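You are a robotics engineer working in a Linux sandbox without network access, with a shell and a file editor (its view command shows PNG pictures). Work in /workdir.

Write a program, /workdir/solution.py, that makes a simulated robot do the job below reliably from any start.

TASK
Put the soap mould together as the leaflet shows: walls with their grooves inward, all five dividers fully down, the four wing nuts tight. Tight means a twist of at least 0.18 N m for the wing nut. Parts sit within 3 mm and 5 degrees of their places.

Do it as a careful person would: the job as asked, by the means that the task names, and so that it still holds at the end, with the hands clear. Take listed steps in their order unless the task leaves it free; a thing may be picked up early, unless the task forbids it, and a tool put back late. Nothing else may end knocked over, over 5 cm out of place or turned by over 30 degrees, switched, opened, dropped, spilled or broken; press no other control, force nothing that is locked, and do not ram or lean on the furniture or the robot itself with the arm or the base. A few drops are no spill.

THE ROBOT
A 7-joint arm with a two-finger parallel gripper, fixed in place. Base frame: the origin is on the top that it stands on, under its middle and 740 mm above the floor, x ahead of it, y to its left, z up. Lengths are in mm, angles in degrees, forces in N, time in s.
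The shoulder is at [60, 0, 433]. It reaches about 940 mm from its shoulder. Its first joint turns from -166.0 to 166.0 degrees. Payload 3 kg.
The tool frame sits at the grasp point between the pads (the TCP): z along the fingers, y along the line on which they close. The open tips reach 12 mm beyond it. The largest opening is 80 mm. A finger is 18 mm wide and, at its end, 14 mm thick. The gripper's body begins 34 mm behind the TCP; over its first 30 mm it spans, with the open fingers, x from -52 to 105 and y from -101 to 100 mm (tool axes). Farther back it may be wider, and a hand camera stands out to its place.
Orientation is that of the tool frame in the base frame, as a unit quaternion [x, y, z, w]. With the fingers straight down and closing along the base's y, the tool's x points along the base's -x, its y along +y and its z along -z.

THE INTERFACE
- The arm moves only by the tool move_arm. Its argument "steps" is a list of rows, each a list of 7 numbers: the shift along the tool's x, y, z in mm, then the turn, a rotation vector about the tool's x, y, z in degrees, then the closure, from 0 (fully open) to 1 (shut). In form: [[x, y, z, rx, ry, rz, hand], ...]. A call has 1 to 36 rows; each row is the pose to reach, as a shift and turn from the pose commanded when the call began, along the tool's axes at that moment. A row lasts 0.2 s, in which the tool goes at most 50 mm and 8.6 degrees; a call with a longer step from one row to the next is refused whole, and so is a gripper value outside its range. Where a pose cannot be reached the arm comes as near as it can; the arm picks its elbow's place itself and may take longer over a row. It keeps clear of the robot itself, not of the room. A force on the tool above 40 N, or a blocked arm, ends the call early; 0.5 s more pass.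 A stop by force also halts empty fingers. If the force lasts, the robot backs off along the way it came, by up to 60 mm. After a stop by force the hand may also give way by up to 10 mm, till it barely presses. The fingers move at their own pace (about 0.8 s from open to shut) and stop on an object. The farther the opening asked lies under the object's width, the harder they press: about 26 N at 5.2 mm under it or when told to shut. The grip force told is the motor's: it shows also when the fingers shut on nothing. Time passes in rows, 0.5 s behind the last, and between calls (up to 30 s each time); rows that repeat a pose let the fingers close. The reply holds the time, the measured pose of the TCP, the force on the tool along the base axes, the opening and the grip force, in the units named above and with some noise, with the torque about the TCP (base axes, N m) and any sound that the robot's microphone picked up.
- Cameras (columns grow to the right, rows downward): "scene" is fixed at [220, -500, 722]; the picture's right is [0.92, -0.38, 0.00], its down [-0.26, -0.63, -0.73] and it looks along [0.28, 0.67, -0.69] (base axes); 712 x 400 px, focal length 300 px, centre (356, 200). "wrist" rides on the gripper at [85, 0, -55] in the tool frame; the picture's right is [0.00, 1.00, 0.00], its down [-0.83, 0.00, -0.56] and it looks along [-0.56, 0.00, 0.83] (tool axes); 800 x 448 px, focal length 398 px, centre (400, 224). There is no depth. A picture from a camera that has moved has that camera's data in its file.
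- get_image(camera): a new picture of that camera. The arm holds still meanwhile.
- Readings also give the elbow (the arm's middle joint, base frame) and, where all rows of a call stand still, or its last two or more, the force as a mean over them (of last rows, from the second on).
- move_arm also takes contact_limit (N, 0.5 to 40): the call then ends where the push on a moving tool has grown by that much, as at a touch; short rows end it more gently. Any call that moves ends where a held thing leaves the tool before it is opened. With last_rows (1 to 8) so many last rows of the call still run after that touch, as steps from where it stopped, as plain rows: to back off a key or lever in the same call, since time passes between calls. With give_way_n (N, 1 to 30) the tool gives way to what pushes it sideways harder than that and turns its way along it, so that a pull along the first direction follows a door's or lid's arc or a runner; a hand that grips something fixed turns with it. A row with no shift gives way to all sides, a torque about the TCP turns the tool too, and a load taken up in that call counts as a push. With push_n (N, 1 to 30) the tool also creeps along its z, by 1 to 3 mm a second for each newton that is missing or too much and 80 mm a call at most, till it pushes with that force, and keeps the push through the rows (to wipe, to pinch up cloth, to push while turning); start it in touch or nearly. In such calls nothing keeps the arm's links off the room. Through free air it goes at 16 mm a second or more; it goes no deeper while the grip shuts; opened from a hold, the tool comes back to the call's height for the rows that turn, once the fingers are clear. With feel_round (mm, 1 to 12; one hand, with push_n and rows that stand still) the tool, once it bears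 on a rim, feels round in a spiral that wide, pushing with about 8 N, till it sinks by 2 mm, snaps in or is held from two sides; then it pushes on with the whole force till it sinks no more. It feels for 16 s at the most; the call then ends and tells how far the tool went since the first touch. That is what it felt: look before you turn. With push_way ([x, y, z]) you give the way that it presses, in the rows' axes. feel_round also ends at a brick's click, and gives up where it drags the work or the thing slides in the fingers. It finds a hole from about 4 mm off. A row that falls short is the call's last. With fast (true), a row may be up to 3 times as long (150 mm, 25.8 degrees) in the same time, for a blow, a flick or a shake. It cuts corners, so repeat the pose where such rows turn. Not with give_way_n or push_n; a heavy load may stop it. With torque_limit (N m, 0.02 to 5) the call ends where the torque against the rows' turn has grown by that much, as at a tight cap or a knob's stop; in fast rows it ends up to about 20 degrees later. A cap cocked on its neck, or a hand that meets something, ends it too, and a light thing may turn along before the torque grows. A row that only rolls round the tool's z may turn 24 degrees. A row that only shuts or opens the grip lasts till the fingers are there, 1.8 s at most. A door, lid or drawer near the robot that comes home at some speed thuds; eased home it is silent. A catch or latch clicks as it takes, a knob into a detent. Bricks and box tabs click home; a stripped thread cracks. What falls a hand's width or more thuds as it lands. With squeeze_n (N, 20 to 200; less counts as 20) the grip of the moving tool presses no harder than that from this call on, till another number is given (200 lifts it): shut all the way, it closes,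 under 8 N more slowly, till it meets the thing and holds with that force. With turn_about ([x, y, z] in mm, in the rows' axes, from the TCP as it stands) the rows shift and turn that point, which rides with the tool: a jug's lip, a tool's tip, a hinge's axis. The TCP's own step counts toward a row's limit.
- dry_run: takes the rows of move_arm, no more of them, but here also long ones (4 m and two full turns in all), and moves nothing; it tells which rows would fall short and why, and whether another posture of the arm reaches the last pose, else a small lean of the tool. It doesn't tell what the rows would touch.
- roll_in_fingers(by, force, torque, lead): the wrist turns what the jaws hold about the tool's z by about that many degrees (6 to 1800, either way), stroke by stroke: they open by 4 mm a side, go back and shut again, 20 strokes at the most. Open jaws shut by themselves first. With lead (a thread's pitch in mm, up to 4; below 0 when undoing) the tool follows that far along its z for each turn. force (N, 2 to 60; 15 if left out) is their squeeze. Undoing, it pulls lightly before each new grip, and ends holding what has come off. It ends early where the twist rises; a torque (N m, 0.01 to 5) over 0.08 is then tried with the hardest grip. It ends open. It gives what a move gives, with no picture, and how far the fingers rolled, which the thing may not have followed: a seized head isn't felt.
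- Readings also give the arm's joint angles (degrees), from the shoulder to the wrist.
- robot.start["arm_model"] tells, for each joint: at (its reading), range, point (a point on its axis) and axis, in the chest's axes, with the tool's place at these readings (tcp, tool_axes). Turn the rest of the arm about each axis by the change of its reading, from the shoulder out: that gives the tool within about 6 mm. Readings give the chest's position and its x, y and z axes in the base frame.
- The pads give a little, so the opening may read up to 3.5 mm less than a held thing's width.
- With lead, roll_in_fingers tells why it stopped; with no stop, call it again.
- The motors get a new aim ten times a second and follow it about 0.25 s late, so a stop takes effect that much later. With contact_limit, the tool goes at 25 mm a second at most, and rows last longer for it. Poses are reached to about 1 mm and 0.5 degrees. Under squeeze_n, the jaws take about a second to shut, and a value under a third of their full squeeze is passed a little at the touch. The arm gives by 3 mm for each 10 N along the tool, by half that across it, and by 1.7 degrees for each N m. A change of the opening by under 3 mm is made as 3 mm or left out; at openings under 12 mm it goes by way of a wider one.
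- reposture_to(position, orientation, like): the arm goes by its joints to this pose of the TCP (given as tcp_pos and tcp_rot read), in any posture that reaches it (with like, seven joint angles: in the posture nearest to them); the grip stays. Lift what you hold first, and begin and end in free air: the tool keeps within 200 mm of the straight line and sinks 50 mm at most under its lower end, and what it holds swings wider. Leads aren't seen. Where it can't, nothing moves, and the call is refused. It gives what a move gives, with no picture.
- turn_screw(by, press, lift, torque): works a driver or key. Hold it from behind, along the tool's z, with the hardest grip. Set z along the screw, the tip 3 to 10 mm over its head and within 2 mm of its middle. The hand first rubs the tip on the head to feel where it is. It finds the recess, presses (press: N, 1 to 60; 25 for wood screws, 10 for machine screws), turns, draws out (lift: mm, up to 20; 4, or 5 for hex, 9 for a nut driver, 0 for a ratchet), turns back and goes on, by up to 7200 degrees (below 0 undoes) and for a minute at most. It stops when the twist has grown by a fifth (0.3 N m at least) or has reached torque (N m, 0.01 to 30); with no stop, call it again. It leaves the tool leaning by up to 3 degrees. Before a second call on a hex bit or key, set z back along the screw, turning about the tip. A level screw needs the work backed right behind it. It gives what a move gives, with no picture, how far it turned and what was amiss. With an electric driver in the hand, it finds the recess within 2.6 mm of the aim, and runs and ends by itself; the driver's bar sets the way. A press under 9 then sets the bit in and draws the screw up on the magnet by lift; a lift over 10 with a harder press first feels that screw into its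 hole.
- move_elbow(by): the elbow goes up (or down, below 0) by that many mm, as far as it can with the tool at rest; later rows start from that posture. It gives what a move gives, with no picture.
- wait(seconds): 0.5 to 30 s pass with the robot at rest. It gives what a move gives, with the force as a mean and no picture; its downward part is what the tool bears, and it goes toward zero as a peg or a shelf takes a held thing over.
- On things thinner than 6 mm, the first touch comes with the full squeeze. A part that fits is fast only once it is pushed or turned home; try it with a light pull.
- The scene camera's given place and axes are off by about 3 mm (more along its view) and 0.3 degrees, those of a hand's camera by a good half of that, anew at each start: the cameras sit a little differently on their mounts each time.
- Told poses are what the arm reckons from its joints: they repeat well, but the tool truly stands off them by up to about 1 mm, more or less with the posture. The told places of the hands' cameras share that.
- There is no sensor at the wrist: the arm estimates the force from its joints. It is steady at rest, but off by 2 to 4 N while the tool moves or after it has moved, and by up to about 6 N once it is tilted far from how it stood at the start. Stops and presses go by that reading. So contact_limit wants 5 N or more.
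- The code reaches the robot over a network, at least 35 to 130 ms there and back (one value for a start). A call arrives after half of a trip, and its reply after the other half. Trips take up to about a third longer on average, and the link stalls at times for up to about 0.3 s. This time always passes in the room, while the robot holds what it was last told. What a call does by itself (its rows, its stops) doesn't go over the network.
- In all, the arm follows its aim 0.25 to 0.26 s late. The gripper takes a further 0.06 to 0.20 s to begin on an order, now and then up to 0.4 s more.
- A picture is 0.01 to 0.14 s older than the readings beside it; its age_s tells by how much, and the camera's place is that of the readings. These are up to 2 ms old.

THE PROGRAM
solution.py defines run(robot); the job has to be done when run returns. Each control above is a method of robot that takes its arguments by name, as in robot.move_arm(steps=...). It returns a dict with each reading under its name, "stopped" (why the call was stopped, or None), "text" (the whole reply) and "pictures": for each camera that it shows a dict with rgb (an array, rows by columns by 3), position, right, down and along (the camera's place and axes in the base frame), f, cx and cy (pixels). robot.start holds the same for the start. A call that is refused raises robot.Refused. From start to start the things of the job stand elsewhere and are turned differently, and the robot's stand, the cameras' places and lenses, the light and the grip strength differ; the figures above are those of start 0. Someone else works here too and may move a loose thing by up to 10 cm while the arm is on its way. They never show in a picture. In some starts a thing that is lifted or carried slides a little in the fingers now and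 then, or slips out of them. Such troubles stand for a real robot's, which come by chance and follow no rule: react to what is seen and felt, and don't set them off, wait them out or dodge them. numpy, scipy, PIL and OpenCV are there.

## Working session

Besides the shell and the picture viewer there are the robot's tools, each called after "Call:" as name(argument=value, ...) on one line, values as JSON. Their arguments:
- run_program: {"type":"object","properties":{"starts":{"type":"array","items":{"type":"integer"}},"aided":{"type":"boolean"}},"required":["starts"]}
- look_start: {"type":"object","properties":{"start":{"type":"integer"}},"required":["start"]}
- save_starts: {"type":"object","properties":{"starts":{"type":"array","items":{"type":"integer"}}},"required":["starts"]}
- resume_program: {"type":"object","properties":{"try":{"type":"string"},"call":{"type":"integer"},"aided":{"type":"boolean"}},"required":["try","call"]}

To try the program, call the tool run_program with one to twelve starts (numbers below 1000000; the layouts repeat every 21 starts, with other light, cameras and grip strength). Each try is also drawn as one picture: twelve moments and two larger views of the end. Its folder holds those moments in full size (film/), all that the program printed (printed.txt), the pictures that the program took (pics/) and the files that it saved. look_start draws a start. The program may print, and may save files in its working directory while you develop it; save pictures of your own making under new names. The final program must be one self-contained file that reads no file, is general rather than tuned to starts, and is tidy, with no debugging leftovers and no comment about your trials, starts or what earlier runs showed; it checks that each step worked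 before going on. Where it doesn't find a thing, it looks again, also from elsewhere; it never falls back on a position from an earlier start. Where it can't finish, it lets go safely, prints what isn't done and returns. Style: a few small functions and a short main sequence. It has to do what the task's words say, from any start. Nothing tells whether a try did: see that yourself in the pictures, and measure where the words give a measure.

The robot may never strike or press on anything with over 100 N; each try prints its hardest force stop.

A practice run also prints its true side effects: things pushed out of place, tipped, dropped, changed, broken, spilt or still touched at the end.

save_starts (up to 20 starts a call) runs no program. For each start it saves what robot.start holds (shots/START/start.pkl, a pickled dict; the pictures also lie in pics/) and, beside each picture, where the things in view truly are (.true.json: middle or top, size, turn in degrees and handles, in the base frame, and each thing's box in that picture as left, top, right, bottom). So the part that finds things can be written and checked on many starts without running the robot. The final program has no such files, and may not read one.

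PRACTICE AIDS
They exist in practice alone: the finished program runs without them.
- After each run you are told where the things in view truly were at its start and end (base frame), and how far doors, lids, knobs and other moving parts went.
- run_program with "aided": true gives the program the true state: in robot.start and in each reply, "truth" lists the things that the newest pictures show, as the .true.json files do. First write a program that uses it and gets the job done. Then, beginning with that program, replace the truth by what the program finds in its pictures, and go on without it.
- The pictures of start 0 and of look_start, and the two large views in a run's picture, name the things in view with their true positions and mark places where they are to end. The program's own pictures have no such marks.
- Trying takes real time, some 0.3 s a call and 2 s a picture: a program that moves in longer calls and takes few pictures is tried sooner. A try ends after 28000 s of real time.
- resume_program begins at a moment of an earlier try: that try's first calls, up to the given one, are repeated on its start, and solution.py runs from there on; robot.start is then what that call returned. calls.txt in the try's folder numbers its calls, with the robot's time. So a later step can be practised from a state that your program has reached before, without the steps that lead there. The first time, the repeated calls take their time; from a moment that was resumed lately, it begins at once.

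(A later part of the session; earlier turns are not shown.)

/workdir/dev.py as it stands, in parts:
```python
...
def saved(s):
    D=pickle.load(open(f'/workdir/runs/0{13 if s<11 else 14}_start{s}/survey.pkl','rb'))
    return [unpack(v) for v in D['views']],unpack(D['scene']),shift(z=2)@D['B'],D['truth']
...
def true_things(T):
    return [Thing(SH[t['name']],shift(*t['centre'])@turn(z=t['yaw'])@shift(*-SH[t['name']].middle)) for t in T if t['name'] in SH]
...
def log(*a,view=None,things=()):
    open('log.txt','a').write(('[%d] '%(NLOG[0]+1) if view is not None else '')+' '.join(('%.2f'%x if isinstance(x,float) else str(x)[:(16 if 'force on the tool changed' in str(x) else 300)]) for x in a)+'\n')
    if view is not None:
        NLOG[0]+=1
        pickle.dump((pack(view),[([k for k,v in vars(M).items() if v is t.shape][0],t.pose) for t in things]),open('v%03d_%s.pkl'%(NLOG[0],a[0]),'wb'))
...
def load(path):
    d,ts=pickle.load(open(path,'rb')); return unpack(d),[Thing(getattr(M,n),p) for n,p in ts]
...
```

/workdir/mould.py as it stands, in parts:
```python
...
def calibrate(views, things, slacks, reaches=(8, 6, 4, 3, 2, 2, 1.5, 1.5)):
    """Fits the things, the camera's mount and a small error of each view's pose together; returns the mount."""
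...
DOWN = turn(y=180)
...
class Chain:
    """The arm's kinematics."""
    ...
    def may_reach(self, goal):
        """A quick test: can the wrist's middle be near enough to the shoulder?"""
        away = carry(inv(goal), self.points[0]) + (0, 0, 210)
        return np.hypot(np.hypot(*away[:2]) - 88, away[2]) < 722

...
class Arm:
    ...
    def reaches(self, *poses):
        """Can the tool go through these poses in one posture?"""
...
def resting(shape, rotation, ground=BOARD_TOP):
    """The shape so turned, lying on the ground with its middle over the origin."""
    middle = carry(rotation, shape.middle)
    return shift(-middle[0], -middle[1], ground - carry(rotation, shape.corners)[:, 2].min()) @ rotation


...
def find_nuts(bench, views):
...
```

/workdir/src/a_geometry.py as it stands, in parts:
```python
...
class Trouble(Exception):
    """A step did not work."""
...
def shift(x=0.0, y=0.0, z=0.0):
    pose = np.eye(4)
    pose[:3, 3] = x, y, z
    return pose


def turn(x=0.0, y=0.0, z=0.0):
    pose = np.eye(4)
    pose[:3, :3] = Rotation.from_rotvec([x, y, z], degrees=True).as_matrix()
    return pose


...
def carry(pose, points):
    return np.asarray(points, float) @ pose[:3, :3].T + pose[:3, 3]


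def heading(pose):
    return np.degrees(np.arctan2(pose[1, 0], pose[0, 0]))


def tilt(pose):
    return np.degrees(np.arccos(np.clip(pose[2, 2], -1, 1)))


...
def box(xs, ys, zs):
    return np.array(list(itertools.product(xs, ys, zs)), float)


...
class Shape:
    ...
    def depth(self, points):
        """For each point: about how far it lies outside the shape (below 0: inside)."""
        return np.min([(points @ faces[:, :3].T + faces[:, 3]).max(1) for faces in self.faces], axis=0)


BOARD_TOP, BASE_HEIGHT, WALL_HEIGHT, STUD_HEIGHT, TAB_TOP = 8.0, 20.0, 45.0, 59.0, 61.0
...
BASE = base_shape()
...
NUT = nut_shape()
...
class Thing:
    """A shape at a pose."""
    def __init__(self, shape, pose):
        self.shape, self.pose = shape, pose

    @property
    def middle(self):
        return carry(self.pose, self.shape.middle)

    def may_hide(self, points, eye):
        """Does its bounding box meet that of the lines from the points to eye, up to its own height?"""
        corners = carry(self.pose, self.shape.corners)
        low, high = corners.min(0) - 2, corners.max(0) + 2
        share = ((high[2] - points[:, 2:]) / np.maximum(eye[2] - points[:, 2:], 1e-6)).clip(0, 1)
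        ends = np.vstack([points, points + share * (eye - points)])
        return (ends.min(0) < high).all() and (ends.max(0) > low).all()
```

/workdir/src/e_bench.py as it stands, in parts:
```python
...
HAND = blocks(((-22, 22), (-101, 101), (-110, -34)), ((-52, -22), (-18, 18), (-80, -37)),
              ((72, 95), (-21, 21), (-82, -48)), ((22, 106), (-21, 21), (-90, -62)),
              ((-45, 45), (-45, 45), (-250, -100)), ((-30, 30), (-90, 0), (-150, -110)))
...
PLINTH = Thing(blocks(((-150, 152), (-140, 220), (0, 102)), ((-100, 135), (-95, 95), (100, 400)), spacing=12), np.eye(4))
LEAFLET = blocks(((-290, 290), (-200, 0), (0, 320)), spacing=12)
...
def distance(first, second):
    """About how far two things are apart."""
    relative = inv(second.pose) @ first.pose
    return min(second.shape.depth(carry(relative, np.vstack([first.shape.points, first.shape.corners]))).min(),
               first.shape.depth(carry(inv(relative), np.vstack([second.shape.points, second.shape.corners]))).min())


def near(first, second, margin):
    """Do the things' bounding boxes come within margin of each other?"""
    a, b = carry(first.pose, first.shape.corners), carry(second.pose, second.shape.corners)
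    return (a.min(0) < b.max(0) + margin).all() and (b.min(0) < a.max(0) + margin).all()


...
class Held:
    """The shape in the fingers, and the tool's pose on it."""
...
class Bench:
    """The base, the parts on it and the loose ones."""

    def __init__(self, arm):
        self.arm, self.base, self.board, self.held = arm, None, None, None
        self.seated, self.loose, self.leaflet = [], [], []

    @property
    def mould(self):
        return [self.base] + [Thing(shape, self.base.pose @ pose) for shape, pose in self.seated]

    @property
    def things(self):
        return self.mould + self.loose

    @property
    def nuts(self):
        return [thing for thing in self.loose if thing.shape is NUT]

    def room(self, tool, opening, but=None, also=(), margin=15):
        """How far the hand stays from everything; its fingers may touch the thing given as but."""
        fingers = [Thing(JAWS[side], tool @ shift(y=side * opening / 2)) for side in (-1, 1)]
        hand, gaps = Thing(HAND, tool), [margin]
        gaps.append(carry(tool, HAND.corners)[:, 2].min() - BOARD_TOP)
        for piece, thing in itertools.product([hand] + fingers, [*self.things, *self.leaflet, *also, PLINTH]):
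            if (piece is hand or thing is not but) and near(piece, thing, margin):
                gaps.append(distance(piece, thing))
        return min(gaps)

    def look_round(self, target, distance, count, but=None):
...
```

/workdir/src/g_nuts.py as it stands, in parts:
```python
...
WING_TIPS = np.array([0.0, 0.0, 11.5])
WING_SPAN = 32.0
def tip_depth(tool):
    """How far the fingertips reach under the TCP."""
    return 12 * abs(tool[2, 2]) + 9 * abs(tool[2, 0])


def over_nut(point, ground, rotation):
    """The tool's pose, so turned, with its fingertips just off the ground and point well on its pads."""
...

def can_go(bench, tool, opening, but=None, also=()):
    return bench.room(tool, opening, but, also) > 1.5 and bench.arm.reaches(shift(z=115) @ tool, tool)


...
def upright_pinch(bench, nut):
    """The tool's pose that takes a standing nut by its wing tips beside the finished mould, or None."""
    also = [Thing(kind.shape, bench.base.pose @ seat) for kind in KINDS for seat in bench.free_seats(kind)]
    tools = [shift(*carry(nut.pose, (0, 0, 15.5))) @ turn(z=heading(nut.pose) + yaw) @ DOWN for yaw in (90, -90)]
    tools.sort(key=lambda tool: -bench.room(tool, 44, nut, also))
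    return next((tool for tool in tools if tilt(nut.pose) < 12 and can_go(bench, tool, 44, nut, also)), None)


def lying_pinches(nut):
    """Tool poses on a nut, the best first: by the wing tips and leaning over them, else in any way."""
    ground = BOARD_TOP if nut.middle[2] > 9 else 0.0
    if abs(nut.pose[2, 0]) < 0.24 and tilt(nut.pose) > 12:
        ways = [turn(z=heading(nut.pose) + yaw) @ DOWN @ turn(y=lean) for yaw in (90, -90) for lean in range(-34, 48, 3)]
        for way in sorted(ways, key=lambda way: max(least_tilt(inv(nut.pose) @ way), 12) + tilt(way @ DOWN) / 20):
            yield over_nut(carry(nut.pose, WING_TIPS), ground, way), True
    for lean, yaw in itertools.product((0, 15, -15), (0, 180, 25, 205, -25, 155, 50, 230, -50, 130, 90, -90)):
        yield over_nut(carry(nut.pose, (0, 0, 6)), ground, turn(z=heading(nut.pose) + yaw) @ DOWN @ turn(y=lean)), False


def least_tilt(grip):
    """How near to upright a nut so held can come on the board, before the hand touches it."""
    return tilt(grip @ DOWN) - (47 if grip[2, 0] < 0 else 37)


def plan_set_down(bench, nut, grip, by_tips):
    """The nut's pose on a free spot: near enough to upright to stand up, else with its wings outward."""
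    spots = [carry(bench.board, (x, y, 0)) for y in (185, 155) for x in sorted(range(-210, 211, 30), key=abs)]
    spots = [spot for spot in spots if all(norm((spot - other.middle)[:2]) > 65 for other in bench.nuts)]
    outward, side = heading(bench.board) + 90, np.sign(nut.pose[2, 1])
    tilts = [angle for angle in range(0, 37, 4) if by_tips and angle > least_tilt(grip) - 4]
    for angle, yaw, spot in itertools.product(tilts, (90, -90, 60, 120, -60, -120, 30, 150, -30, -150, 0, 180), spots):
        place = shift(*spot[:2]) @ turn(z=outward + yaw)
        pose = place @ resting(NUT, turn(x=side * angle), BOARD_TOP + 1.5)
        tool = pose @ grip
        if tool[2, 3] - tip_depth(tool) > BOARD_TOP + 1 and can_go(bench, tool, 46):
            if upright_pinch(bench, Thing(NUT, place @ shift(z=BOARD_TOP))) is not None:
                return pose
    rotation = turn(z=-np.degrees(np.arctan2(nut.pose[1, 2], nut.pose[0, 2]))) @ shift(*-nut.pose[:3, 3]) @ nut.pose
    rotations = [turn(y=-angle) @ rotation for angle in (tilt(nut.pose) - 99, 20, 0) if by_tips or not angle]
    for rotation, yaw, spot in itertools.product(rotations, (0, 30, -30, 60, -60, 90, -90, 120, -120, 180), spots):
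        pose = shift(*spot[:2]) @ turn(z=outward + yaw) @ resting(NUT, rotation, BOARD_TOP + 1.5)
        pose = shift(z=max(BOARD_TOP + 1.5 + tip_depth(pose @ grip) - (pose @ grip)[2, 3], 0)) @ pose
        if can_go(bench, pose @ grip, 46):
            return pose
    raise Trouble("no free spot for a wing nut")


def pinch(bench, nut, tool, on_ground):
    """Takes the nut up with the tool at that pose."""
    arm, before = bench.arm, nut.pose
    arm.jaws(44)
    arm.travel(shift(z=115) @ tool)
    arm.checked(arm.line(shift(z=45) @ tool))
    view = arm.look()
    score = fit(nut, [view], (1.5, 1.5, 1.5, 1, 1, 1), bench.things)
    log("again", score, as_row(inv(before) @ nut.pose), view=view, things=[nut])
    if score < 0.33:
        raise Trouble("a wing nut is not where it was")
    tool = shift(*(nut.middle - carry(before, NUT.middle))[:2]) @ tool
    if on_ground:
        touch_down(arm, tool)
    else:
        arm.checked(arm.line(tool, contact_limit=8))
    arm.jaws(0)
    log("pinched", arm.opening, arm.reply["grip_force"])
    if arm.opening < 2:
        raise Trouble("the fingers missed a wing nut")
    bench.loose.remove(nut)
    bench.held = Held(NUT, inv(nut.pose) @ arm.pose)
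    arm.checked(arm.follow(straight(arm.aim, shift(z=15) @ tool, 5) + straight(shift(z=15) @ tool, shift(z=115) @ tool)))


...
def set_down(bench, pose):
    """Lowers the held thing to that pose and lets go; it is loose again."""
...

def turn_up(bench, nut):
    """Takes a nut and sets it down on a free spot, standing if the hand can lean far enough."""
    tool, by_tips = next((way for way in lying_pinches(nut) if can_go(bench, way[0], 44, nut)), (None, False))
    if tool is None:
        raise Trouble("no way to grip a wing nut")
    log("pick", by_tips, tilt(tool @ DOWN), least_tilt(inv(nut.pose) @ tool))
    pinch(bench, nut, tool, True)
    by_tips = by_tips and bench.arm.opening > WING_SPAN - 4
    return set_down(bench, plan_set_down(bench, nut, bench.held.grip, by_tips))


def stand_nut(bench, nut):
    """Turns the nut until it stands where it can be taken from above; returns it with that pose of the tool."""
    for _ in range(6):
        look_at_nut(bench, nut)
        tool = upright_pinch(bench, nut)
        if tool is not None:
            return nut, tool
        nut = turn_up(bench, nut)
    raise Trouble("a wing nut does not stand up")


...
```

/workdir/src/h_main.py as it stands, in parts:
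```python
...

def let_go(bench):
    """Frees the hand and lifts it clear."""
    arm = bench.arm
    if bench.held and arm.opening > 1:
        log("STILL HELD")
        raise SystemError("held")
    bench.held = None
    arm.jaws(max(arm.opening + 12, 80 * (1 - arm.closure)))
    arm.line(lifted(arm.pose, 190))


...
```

```bash
cd /workdir; cat runs/034_start11/log.txt | sed 's/np.float64//g; s/  */ /g' | cut -c1-200 | grep -v '^\[[0-9]*\] \(again\|nut [0-9]\)\|^touch\|^pinched\|^pick'
```

```text
base 0.67 [501.06 195.82 28.03 -0.02 0.02 -0.04]
follow 0.56 [500.52 194.83 29.01 -0.05 0.02 0.16]
found long wall [((0.77), 0, 269.0, 29.0, 24.0), ((0.71), 1, 324.0, 29.0, 24.0)]
found end wall [((0.65), 1, -257.0, -82.0, 23.0), ((0.63), 1, -257.0, -34.0, 22.0)]
found long divider [((0.69), 0, 217.0, 29.0, 31.0), ((0.67), 0, 172.0, 29.0, 31.0)]
found cross divider [((0.67), 0, -257.0, 60.0, 31.0), ((0.66), 0, -257.0, 105.0, 31.0), ((0.66), 0, -257.0, 15.0, 31.0)]
mount [ 0.83 -0.29 -0.37 0.04 -0.16 0.22] [499.96 194.52 28.56 -0.1 -0.02 0.03]
speck 0.57 [-77.05 161.95 5.01] 100.73
speck 0.61 [106.95 163.06 5.08] 114.42
speck 0.60 [-27.07 182.98 5.04] 96.92
speck 0.48 [-198.08 207.87 4.98] 125.31
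TROUBLE stand_nuts a wing nut does not stand up 508.10 [440.9 351.2 139.7] 46.00
follow 0.70 [499.95 194.58 28.42 -0.08 -0.04 -0.02]
found long wall [((0.74), 0, 269.0, 29.0, 23.0), ((0.72), 1, 324.0, 29.0, 24.0)]
found end wall [((0.64), 0, -256.0, -82.0, 22.0), ((0.62), 1, -257.0, -34.0, 22.0)]
found long divider [((0.69), 0, 217.0, 29.0, 31.0), ((0.66), 0, 172.0, 29.0, 31.0)]
found cross divider [((0.66), 0, -257.0, 60.0, 30.0), ((0.65), 0, -257.0, 105.0, 30.0), ((0.62), 0, -257.0, 15.0, 30.0)]
mount [ 0.79 -0.27 0.12 0.04 -0.15 0.24] [500. 194.66 28.21 -0.08 -0.03 0.02]
speck 0.64 [ 0.93 190. 5.05] 0.38
speck 0.58 [-61.05 150.96 5.01] 98.84
speck 0.62 [-150.07 188.9 4.99] 1.52
speck 0.61 [106.95 163.06 5.08] 114.34
[31] pregrasp long wall 0.80 [ 0.2 -0.58 -0.16 -0. -0.04 -0.07]
closed 17.90 39.30 [0.6 1.1 1.4] [ 0.15 0.47 0.24 0.19 -0.09 0.15]
[32] held 0.72 [ 0.08 -0.05 -0.39 0.09 0.05 -0. ]
[33] held 0.72 [-0.14 0.03 -0.04 0.07 -0.17 -0.06]
[34] mould 0.67 [-1.55 1.41 0.16 0.02 -0. 0.13]
down 1 stopped in row 2 [ 0.81 0.19 -0.09 0.11 -0.04 0.1 ] [ 0.4 -0.6 0.8]
[35] seated 0.73 [ 0.01 0.52 -0.04 -0.08 -0.07 -0.04] 0.11
[36] pregrasp long wall 0.77 [-0.35 -0.26 -0.47 -0.03 0.08 -0.03]
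closed 17.90 40.30 [-0.1 -0.1 2.7] [ 0.2 -0.24 -0.01 -0. -0.06 -0.1 ]
[37] held 0.78 [-0.23 0.07 -0.17 -0.03 -0.01 0.14]
[38] held 0.75 [-0.3 0.02 0.12 -0.06 -0.21 0.02]
[39] mould 0.71 [ 0.21 0.65 -0.18 0.03 -0.01 -0.09]
down 1 stopped in row 2 [ 0.02 0.01 0.36 -0.08 -0.14 -0.03] [ 0.7 -0.8 3.6]
[40] seated 0.69 [ 0.04 -0.5 -0.23 0.24 -0.24 0.07] 0.28
[41] pregrasp end wall 0.81 [-0.49 -0.73 0.52 -0.22 -0.1 -0.07]
closed 8.00 40.00 [-1.3 0.1 1.2] [ 0.08 0.21 -0.14 -0.14 0.12 0.17]
[42] held 0.83 [ 0.29 0.05 -0.81 -0.03 -0.38 0.02]
[43] held 0.84 [-0.08 0.01 0.13 -0.01 0.05 -0.01]
[44] mould 0.64 [ 0.15 0.45 0.46 -0.02 -0.06 -0.01]
down 3 None [-0.44 -1.02 -0.22 0.17 0.05 -0.24] [-1.1 -0.4 8.8]
[45] seated 0.85 [ 0.13 -0.59 1.04 0.26 0.33 0.15] 1.42
[46] pregrasp end wall 0.75 [-0.05 -0.27 0.19 0.02 0.01 -0.03]
closed 8.00 40.20 [-0.4 0.6 2.4] [ 0.14 0.1 0.33 0.2 0.07 -0.01]
[47] held 0.76 [ 0.05 0.03 -1.55 0.04 0.4 0.04]
[48] held 0.79 [ 0.01 -0. -0.02 0.03 -0.05 -0. ]
[49] mould 0.67 [ 0.21 0.64 0.64 0.02 -0. 0.06]
down 5 stopped in row 2 [-0.44 -0.36 0.22 -0.12 -0.09 0.2 ] [-0.5 -1.2 1.2]
[50] seated 0.80 [-0.35 0.11 0.85 -0.02 -0.32 -0.08] 1.22
[51] pregrasp long divider 0.78 [-0.44 0.11 0.19 -0.33 0.03 0.02]
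closed 3.00 40.40 [-1.3 1.6 1.6] [-0.21 0.13 0.07 -0.09 0.11 -0.17]
[52] held 0.72 [ 0.26 0.08 -0.29 -0.18 -0.01 -0.02]
[53] held 0.77 [ 0.71 -0.01 -0.95 0.07 -1.36 0.01]
[54] mould 0.68 [-0.01 0.8 -0.51 0.09 -0.03 0. ]
down 5 stopped in row 2 [-0.59 0.71 -1.49 0.1 -0.82 0.1 ] [-0.7 0.5 1.6]
[55] seated 0.80 [-0.05 0.78 0.79 0.36 0.75 -0.07] 2.06
[56] pregrasp long divider 0.77 [-0.25 0.7 0.27 0.22 0.02 0.04]
closed 3.00 39.70 [-1.7 -0.1 1.9] [-0.18 -0.38 -0.19 -0.12 0.09 0.15]
[57] held 0.79 [ 0.63 0.1 -0.21 -0.07 -0.19 -0.02]
[58] held 0.77 [ 0.18 -0.02 0.52 0.01 0.74 0.01]
[59] mould 0.58 [ 0.11 -0.09 -0.14 -0.15 -0.05 -0.06]
down 4 None [-0.57 0.36 0.24 -0.09 0.39 0.05] [-0.7 0.5 5. ]
[60] seated 0.80 [ 0.13 0.33 0.78 0.07 0.7 -0.11] 1.97
[61] pregrasp cross divider 0.79 [ 0.4 0.63 0.21 0.41 -0.02 -0.15]
closed 3.00 39.60 [-0.8 -1.1 0.5] [ 0.32 0. 0.25 -0.25 0.28 0.04]
[62] held 0.76 [ 0.14 0.04 -1.28 -0.01 -0.28 0.03]
[63] held 0.82 [ 0.01 -0. -0.05 -0.03 -0.01 0.01]
[64] mould 0.45 [1.03 1. 0.61 0.32 0.01 0.04]
down 0 stopped in row 2 [-0.16 0.17 0.23 0.13 -0.08 0.09] [-1.5 0.1 1.9]
[65] seated 0.86 [ 0.12 0.13 1.86 -0.01 0.66 0.04] 2.62
[66] pregrasp cross divider 0.81 [ 0.03 -0.24 0.2 -0.39 -0.03 -0.09]
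closed 3.00 40.00 [-1.4 -0.6 1.8] [ 0.22 -0.03 0.52 0.07 -0.43 0.17]
[67] held 0.78 [ 0.53 0.05 -1.4 -0.07 0.16 0.02]
[68] held 0.78 [-0.08 -0. 0.13 0.03 0.25 0. ]
[69] mould 0.56 [-0.02 -1.52 -0.03 -0.17 0.01 0.18]
down 0 stopped in row 2 [-0.19 -0.01 -0.13 0.19 0.16 -0.15] [-1.3 0.2 4.4]
[70] seated 0.83 [-0.06 -0.51 0.34 -0.6 -0.11 -0.04] 0.47
[71] pregrasp cross divider 0.84 [ 0.06 -0. 0.16 0.01 -0.02 -0.05]
closed 3.00 40.20 [0.2 0.1 0.3] [-0.05 0.25 -0.28 -0.06 -0.05 -0.32]
[72] held 0.80 [ 0.31 0.05 -0.47 -0.03 0.17 0.02]
[73] held 0.80 [-0.01 0. 0.01 -0.01 0.03 -0. ]
[74] mould 0.58 [-0.18 -0.35 0.4 0.07 -0.06 -0.03]
down 0 None [-0.84 -0.27 0.53 -0.14 -0.03 0.15] [-1.6 -1.2 8.4]
[75] seated 0.86 [ 0.02 -0.55 0.15 -0.58 0.33 -0.08] 0.54
[78] held nut 0.55 [ 0.12 0.3 -0.22 0.56 -0.07 0.21]
[79] mould 0.55 [-0.01 -0.09 -1.51 -0.01 0.02 0.18]
stud 2 stopped in row 7 [-0.08 -0.21 6.29 0.01 -0.04 0.07] [-0.5 1. 0.5]
started [-0.85 0.34 6.98] [-7.3 -2.2 4. ] 30.40
[80] nut on 0.63 [ -1.57 -0.63 6.61 0.35 -0.49 105.78]
twists [0.06 0.1 ] 12.50
twists [0.24 0.49 0.51 0.29 0.26 0.63] 11.80
tight 11
[81] nut on 0.51 [-0.97 -0.33 0.51 0.61 -0.4 49.02]
[84] held nut 0.61 [-0.43 -0.17 0.1 0.68 -0.09 0.05]
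[85] mould 0.59 [ 0.65 -0.04 1.67 0.11 -0.06 -0.08]
stud 3 stopped in row 6 [-0.64 0.23 8.4 0.07 0.04 0.02] [-0.5 -1.3 -1.2]
started [-2.46 0.85 8.68] [-7.9 -0.8 6.5] 30.40
[86] nut on 0.66 [ -0.47 -0.4 5.46 -0.05 -0.39 100.29]
twists [0.23 0.38 0.27 0.38 0.4 0.51 0.47] 11.00
tight 11
[87] nut on 0.58 [-0.4 -0.38 -0.31 0.41 -0.24 48.33]
[90] held nut 0.68 [ 0.16 -0.49 0.13 0.79 0.09 -0.15]
[91] mould 0.48 [ 1.31 -0.15 -0.65 0.05 0.06 -0.05]
stud 1 stopped in row 7 [-0.19 0.6 7.57 0.14 0.24 0.19] [-1.4 0.4 2.2]
started [-1.02 0.65 7.86] [-7.8 -2.7 3.4] 30.40
[92] nut on 0.69 [-1.13 -0.43 5.18 -0.38 -0.3 92.8 ]
twists [0.46 0.42 0.53 0.42] 10.60
tight 11
[93] nut on 0.56 [-0.79 -0.12 -0.54 0.16 -0.57 44.49]
[96] held nut 0.66 [ 0.13 -0.13 -0.13 0.65 -0.06 0.28]
[97] mould 0.42 [ 0.53 -0.03 -1.35 0.05 0.15 -0.01]
stud 0 stopped in row 6 [-0.48 0.31 7.1 -0.02 -0.06 0.2 ] [-2.5 -0.3 1.9]
started [-3.41 0.85 7.57] [-7. -4. 4.2] 30.40
[98] nut on 0.67 [ -0.86 -1.09 5.95 -0.24 -0.66 119.52]
twists [0.33 0.62 0.46 0.72] 11.00
tight 11
[99] nut on 0.57 [-1.02 -0.85 0.74 0.62 -0.18 57.9 ]
```

View /workdir/runs/034_start11/film.png

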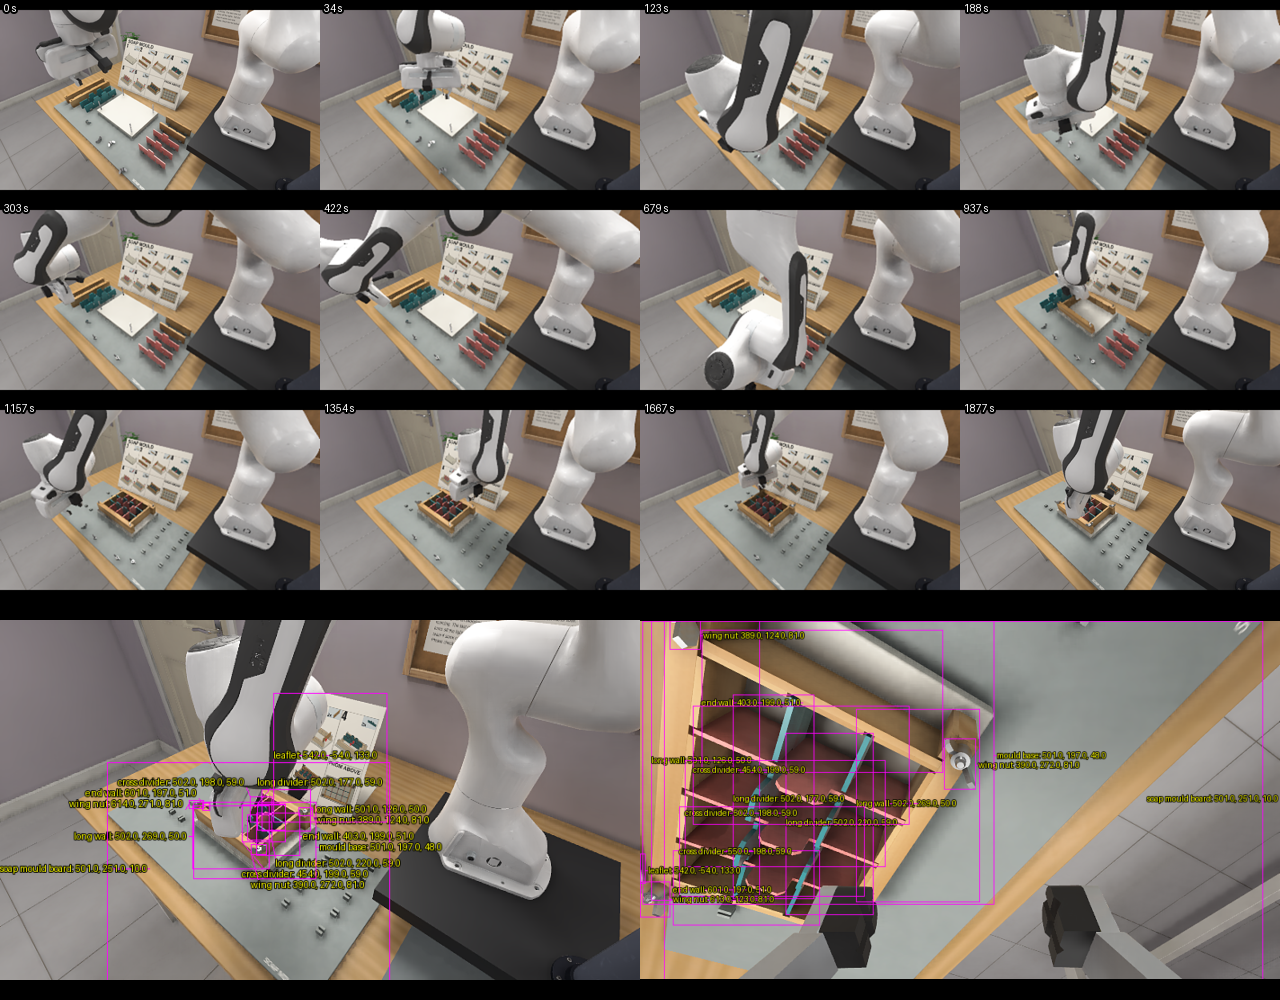

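```bash
cd /workdir; cp mould.py good_034.py; sed 's/np.float64//g; s/  */ /g' runs/034_start11/log.txt | cut -c1-200 | sed -n '12,85p' | grep -v '^touch\|again\|^found\|^speck'; for d in runs/013_*; do echo $d $(stat -c %y $d/survey.pkl | cut -c12-19); done; ls -l --time-style=full-iso runs/034_start11/v*.pkl | awk '{print substr($7,1,8),$9}' | sed -n '1p;10p;20p;30p;31p;36p;41p;46p;51p;56p;61p;66p;71p;76p;80p;81p;86p;87p;99p'; nproc
```

```text
[1] nut 0.49 (array([ 0.79, -0.29, 0. ]), (125.11079718105132), (0.12038367307757171))
pick True 47.00 31.24
pinched 30.40 39.90
[3] nut 0.61 (array([-0.38, 0.24, -1.33]), (98.48827831582629), (0.17707604898012547))
pick True 41.00 10.50
pinched 30.00 40.30
[5] nut 0.58 (array([-0.45, 2.66, -3.48]), (0.5052698526372128), (-0.0007174584882415245))
[6] nut 0.64 (array([ 0.35, -1.32, -0.43]), (98.88695528319518), (0.1730620347812495))
pick True 41.00 10.90
pinched 30.00 40.50
[8] nut 0.55 (array([-0.11, 3.51, -3.48]), (0.7938675422808135), (0.0035550636257507032))
[9] nut 0.52 (array([ 0.21, 0.9 , -0.89]), (99.09985136124114), (0.19387093994298396))
pick True 4.00 56.10
pinched 30.00 40.80
[11] nut 0.53 (array([ 0.39, 1.39, -2.97]), (98.51998588777074), (0.16539005620294173))
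pick True 20.00 31.53
pinched 30.00 40.10
[13] nut 0.51 (array([ 0.09, -0.08, -1.84]), (98.00510908690414), (0.16654186392213566))
pick True 23.00 28.01
pinched 30.00 40.00
[15] nut 0.53 (array([ 0.7 , -0.03, -2.59]), (98.62953965927262), (0.17827825113385745))
pick True 20.00 31.64
pinched 30.00 39.00
[17] nut 0.52 (array([ 0.73, 0.6 , -1.92]), (97.68328502529232), (0.15376265858686117))
pick True 20.00 30.69
pinched 30.00 40.00
[19] nut 0.54 (array([-0.71, -0.36, -2.48]), (98.38250109515734), (0.1692177683209636))
pick True 23.00 28.39
pinched 30.00 39.60
TROUBLE stand_nuts a wing nut does not stand up 508.10 [440.9 351.2 139.7] 46.00
follow 0.70 [499.95 194.58 28.42 -0.08 -0.04 -0.02]
mount [ 0.79 -0.27 0.12 0.04 -0.15 0.24] [500. 194.66 28.21 -0.08 -0.03 0.02]
[21] nut 0.53 (array([-0.31, 0.08, -0.74]), (117.27396380019074), (0.01137482537070256))
pick True 17.00 53.27
pinched 30.40 40.00
[23] nut 0.51 (array([-0.12, 1.5 , -1.81]), (99.95857753218401), (-0.17967007894139958))
pick True 32.00 20.98
pinched 30.00 40.00
[25] nut 0.53 (array([ 0.34, 5.32, -3.68]), (0.5534317054246386), (-0.001401840529871336))
[26] nut 0.58 (array([ 0.18, -0.29, -0.19]), (99.60148840886714), (0.19114473940216614))
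pick True 41.00 11.63
pinched 30.00 40.00
runs/013_start0 20:11:30
runs/013_start1 20:11:40
runs/013_start10 20:11:47
runs/013_start2 20:11:43
runs/013_start3 20:11:37
runs/013_start4 20:11:31
runs/013_start5 20:11:30
runs/013_start6 20:11:41
runs/013_start7 20:11:50
runs/013_start8 20:11:49
runs/013_start9 20:11:27
22:14:30 runs/034_start11/v001_nut.pkl
22:16:43 runs/034_start11/v010_again.pkl
22:19:13 runs/034_start11/v020_again.pkl
22:23:14 runs/034_start11/v030_nut.pkl
22:23:19 runs/034_start11/v031_pregrasp.pkl
22:23:47 runs/034_start11/v036_pregrasp.pkl
22:24:20 runs/034_start11/v041_pregrasp.pkl
22:24:52 runs/034_start11/v046_pregrasp.pkl
22:25:23 runs/034_start11/v051_pregrasp.pkl
22:26:03 runs/034_start11/v056_pregrasp.pkl
22:26:48 runs/034_start11/v061_pregrasp.pkl
22:27:31 runs/034_start11/v066_pregrasp.pkl
22:28:09 runs/034_start11/v071_pregrasp.pkl
22:28:54 runs/034_start11/v076_nut.pkl
22:29:28 runs/034_start11/v080_nut
22:33:33 runs/034_start11/v081_nut
22:34:21 runs/034_start11/v086_nut
22:38:23 runs/034_start11/v087_nut
22:48:23 runs/034_start11/v099_nut
2
```

```bash
cd /workdir; python - <<'E'
p='src/g_nuts.py'; s=open(p).read()
a=s.index('def lying_pinches'); b=s.index('def pinch(')
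s=s[:a]+'''def least_tilt(grip):
    """How near to upright a nut so held can come on the board, before the hand touches it."""
    return tilt(grip @ DOWN) - (35 if grip[2, 0] < 0 else 46)


def tip_pinches(nut, worst=180):
    """Tool poses that take a lying nut by its wing tips, those first that let it be stood up."""
    ground = BOARD_TOP if nut.middle[2] > 9 else 0.0
    ways = [turn(z=heading(nut.pose) + yaw) @ DOWN @ turn(y=lean) for yaw in (90, -90) for lean in range(-34, 48, 3)]
    ways = [(least_tilt(inv(nut.pose) @ way), way) for way in ways]
    for least, way in sorted(ways, key=lambda pair: max(pair[0], 22) + tilt(pair[1] @ DOWN) / 20):
        if least < worst and abs(nut.pose[2, 0]) < 0.26 and tilt(nut.pose) > 12:
            yield over_nut(carry(nut.pose, WING_TIPS), ground, way)


def other_pinches(nut):
    """Tool poses that take a nut across its boss or in any other way."""
    ground = BOARD_TOP if nut.middle[2] > 9 else 0.0
    for lean, yaw in itertools.product((0, 15, -15), (0, 180, 25, 205, -25, 155, 50, 230, -50, 130, 90, -90)):
        yield over_nut(carry(nut.pose, (0, 0, 6)), ground, turn(z=heading(nut.pose) + yaw) @ DOWN @ turn(y=lean))


def nut_spots(bench):
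    """Free places on the board, turned with their x axis outward."""
    spots = [bench.board @ shift(x, y) @ turn(z=90) for y in (185, 155) for x in sorted(range(-300, 301, 30), key=abs)]
    return [shift(*spot[:2, 3]) @ turn(z=heading(spot)) for spot in spots
            if all(other.shape.depth(carry(inv(other.pose), spot[None, :3, 3]))[0] > 45 for other in bench.things)]


def standing_place(bench, nut):
    """A pose for the held nut from which it drops onto its foot, on a spot where it can be taken again; or None."""
    grip, side, spots = bench.held.grip, np.sign(nut.pose[2, 1]), nut_spots(bench)
    for angle in range(0, 41, 4):
        rest = resting(NUT, turn(x=side * angle), BOARD_TOP + 1.5)
        tool = rest @ grip
        if min(tool[2, 3] - tip_depth(tool), carry(tool, HAND.corners)[:, 2].min() - 1) > BOARD_TOP + 1:
            for yaw, spot in itertools.product((90, -90, 60, 120, -60, -120, 30, 150, -30, -150, 0, 180), spots):
                place = spot @ turn(z=yaw)
                if can_go(bench, place @ tool, 46) and upright_pinch(bench, Thing(NUT, place @ shift(z=BOARD_TOP))) is not None:
                    return place @ rest
    return None


def lying_place(bench, nut, by_tips):
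    """A pose for the held nut on a free spot, where the hand can lean well over it next time."""
    grip, spots = bench.held.grip, nut_spots(bench)
    rotation = turn(z=-np.degrees(np.arctan2(nut.pose[1, 2], nut.pose[0, 2]))) @ shift(*-nut.pose[:3, 3]) @ nut.pose
    flat = resting(NUT, turn(z=90) @ turn(x=99))
    for choosy, angle in itertools.product((True, False), (tilt(nut.pose) - 99, 20, 0) if by_tips else (0,)):
        rest = resting(NUT, turn(y=-angle) @ rotation, BOARD_TOP + 1.5)
        rest = shift(z=max(BOARD_TOP + 1.5 + tip_depth(rest @ grip) - (rest @ grip)[2, 3], 0)) @ rest
        for yaw, spot in itertools.product((0, 30, -30, 60, -60, 90, -90, 120, -120, 180), spots):
            place = spot @ turn(z=yaw)
            if can_go(bench, place @ rest @ grip, 46):
                if not choosy or any(can_go(bench, tool, 44, margin=6) for tool in tip_pinches(Thing(NUT, place @ flat), 25)):
                    return place @ rest
    raise Trouble("no free spot for a wing nut")


'''+s[b:]
s=s.replace('''def can_go(bench, tool, opening, but=None, also=()):
    return bench.room(tool, opening, but, also) > 1.5 and bench.arm.reaches(shift(z=115) @ tool, tool)
''','''def can_go(bench, tool, opening, but=None, also=(), margin=1.5):
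    return (bench.arm.chain.may_reach(tool) and bench.room(tool, opening, but, also, margin + 1) > margin
            and bench.arm.reaches(shift(z=115) @ tool, tool))
''')
s=s.replace("can_go(bench, tool, 44, margin=6)","can_go(bench, tool, 52)").replace(", also=(), margin=1.5):",", also=()):").replace("also, margin + 1) > margin","also, 2) > 1.5")
a=s.index('def turn_up'); b=s.index('def stand_nut(')
s=s[:a]+'''def turn_up(bench, nut):
    """Takes a nut and sets it down on a free spot, standing if the hand can lean far enough."""
    tools = itertools.chain(tip_pinches(nut), other_pinches(nut))
    tool = next((tool for tool in tools if can_go(bench, tool, 44, nut)), None)
    if tool is None:
        raise Trouble("no way to grip a wing nut")
    log("pick", tilt(tool @ DOWN), least_tilt(inv(nut.pose) @ tool))
    pinch(bench, nut, tool, True)
    by_tips = bench.arm.opening > WING_SPAN - 4
    pose = standing_place(bench, nut) if by_tips else None
    pose = lying_place(bench, nut, by_tips) if pose is None else pose
    log("set down", tilt(pose), tilt(pose @ bench.held.grip @ DOWN), carry(inv(bench.board), pose[:3, 3]))
    return set_down(bench, pose)


'''+s[b:]
open(p,'w').write(s)

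p='src/e_bench.py'; s=open(p).read()
s=s.replace('''        hand, gaps = Thing(HAND, tool), [margin]
        gaps.append(carry(tool, HAND.corners)[:, 2].min() - BOARD_TOP)
        for piece, thing in itertools.product([hand] + fingers, [*self.things, *self.leaflet, *also, PLINTH]):
            if (piece is hand or thing is not but) and near(piece, thing, margin):
                gaps.append(distance(piece, thing))
        return min(gaps)
''','''        hand = Thing(HAND, tool)
        least = min(margin, hand.bounds[0][2] - BOARD_TOP)
        for piece, thing in itertools.product([hand] + fingers, [*self.things, *self.leaflet, *also, PLINTH]):
            if least > 0 and (piece is hand or thing is not but) and near(piece, thing, least):
                least = min(least, distance(piece, thing))
        return least
''')
s=s.replace('''    a, b = carry(first.pose, first.shape.corners), carry(second.pose, second.shape.corners)
    return (a.min(0) < b.max(0) + margin).all() and (b.min(0) < a.max(0) + margin).all()
''','''    (low, high), (other_low, other_high) = first.bounds, second.bounds
    return (low < other_high + margin).all() and (other_low < high + margin).all()
''')
open(p,'w').write(s)
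p='src/a_geometry.py'; s=open(p).read()
s=s.replace('''    def may_hide(self, points, eye):
        """Does its bounding box meet that of the lines from the points to eye, up to its own height?"""
        corners = carry(self.pose, self.shape.corners)
        low, high = corners.min(0) - 2, corners.max(0) + 2
''','''    @property
    def bounds(self):
        """The lowest and the highest corner of its bounding box."""
        if self.bounded is not self.pose:
            corners = carry(self.pose, self.shape.corners)
            self.bounded, self.extent = self.pose, np.array([corners.min(0), corners.max(0)])
        return self.extent

    def may_hide(self, points, eye):
        """Does its bounding box meet that of the lines from the points to eye, up to its own height?"""
        low, high = self.bounds + [[-2], [2]]
''').replace('''        self.shape, self.pose = shape, pose
''','''        self.shape, self.pose, self.bounded, self.extent = shape, pose, None, None
''')
open(p,'w').write(s)
p='src/h_main.py'; s=open(p).read()
s=s.replace('''        log("STILL HELD")
        raise SystemError("held")
''','''        log("STILL HELD")
        set_down(bench, free_place(bench))
''')
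s=s.replace('''def let_go(bench):''','''def free_place(bench):
    """A pose at which the held thing can be set down on the board, the right way up."""
    held = bench.held
    if held.shape is NUT:
        return lying_place(bench, Thing(NUT, bench.arm.pose @ inv(held.grip)), False)
    for y, x, yaw in itertools.product((150, 120, 180, 30), sorted(range(-300, 301, 30), key=abs), (0, 180, 90, -90)):
        part = Thing(held.shape, bench.board @ shift(x, y) @ turn(z=yaw))
        inside = (abs(carry(inv(bench.board) @ part.pose, held.shape.corners)[:, :2] - (0, 55)) < (355, 155)).all()
        if inside and all(not near(part, other, 15) or distance(part, other) > 15 for other in bench.things):
            if can_go(bench, part.pose @ held.grip, 40):
                return part.pose
    raise Trouble("no free spot for a part")


def let_go(bench):''')
open(p,'w').write(s)
E
cat > t28.py <<'E'
from dev import *
import cProfile,pstats
class A(Arm):
    def __init__(s,st): s.chain=Chain(st)
M.log=lambda *a,**k:None
for s in map(int,sys.argv[1:]):
    V,S,B,T=saved(s); st=pickle.load(open(f'shots/{s}/start.pkl','rb'))
    b=Bench(A(st)); b.base=Thing(BASE,B); b.board=B@shift(z=-20); b.loose=true_things([t for t in T if t.get('tilt',0)<30])
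    b.leaflet=[Thing(LEAFLET,B@shift(0,-148,-28)@turn(x=29.5))]
    calibrate(V,[Thing(BASE,B.copy())],[(5,5,.3,.05,.05,2)]); find_nuts(b,V); out=[]; t0=time.time()
    for nut in sorted(b.nuts, key=lambda nut: -carry(inv(b.board), nut.middle)[1]):
        o='t%d:'%tilt(nut.pose)
        for it in range(5):
            tool=next((t for t in itertools.chain(tip_pinches(nut), other_pinches(nut)) if can_go(b,t,44,nut)),None)
            if tool is None: o+=' NOGRIP'; break
            grip=inv(nut.pose)@tool; b.loose.remove(nut); b.held=Held(NUT,grip); tips=abs(grip[0,1])>.95
            pose=standing_place(b,nut) if tips else None
            if pose is not None:
                o+=' p%d S%d'%(tilt(tool@DOWN),round(tilt(pose))); b.loose.append(Thing(NUT,shift(*pose[:2,3],8)@turn(z=heading(pose)))); break
            try: pose=lying_place(b,nut,tips)
            except Trouble: o+=' NOSPOT'; break
            o+=' p%d%s L'%(tilt(tool@DOWN),'' if tips else 'b')
            nut=Thing(NUT,shift(*carry(pose,NUT.middle)[:2])@turn(z=np.degrees(np.arctan2(pose[1,2],pose[0,2]))+90)@resting(NUT,turn(x=99))); b.loose.append(nut)
        out.append(o)
    print(s,'%.0fs'%(time.time()-t0),' | '.join(out),flush=True)
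E
python -c "import dev"; (python t28.py $(seq 0 10) > o1.txt 2>&1 &  python t28.py $(seq 11 20) > o2.txt 2>&1; wait); cat o1.txt o2.txt
```

```text
0 2s t142: p15b L p43 S20 | t116: p46 S36 | t116: p1 L p43 S20 | t95: p31 S28
1 1s t142: p0b L p43 S20 | t98: p15 S36 | t99: p15b L p31 S20 | t117: p21 L p31 S20
2 2s t116: p3 L p43 S20 | t97: p40 S24 | t116: p46 S36 | t116: p23 L p43 S24
3 1s t93: p0b L p43 S20 | t100: p43 S24 | t120: p4 L p43 S20 | t115: p15 L p43 S20
4 1s t116: p46 S36 | t99: p7 L p43 S20 | t99: p37 S28 | t114: p20 L p43 S20
5 1s t99: p21 S32 | t116: p31 S40 | t98: p0 L p43 S20 | t117: p3 L p43 S20
6 1s t98: p40 S24 | t99: p22 S32 | t117: p7 L p43 S20 | t116: p0b L p43 S20
7 0s t142: p0b L p40 S24 | t116: p46 S36 | t99: p37 S28 | t99: p31 S20
8 1s t116: p46 S36 | t98: p43 S20 | t115: p3 L p43 S20 | t98: p1 L p43 S20
9 1s t92: p0b L p43 S20 | t100: p43 S24 | t116: p46 L p43 S20 | t116: p9 L p43 S20
10 0s t118: p46 S36 | t102: p43 S24 | t116: p1 L p43 S20 | t99: p10 L p43 S20
11 1s t125: p46 L p31 S20 | t96: p31 S20 | t99: p14 L p31 S20 | t113: p14 L p43 S20
12 0s t116: p31 S40 | t99: p34 S20 | t98: p15b L p43 S20 | t116: p31 S40
13 0s t117: p31 S40 | t116: p46 S36 | t97: p31 S20 | t99: p43 S20
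14 0s t132: p0b L p43 S20 | t97: p31 S20 | t115: p31 L p43 S20 | t99: p21 S32
15 1s t101: p46 S20 | t115: p37 L p43 S20 | t98: p43 S20 | t96: p40 S20
16 1s t141: p0b L p43 S20 | t101: p6 L p31 S20 | t99: p28 S36 | t116: p46 S36
17 1s t141: p0b L p43 S20 | t119: p24 L p31 S20 | t116: p7 L p43 S20 | t99: p21 S32
18 1s t117: p46 S36 | t119: p34 S40 | t115: p18 L p31 S20 | t98: p1 L p43 S20
19 1s t140: p0b L p43 S20 | t98: p43 S20 | t99: p34 S20 | t117: p20 L p43 S20
20 1s t99: p2 L p43 S20 | t116: p46 S36 | t98: p31 S20 | t116: p0b L p31 S20
```

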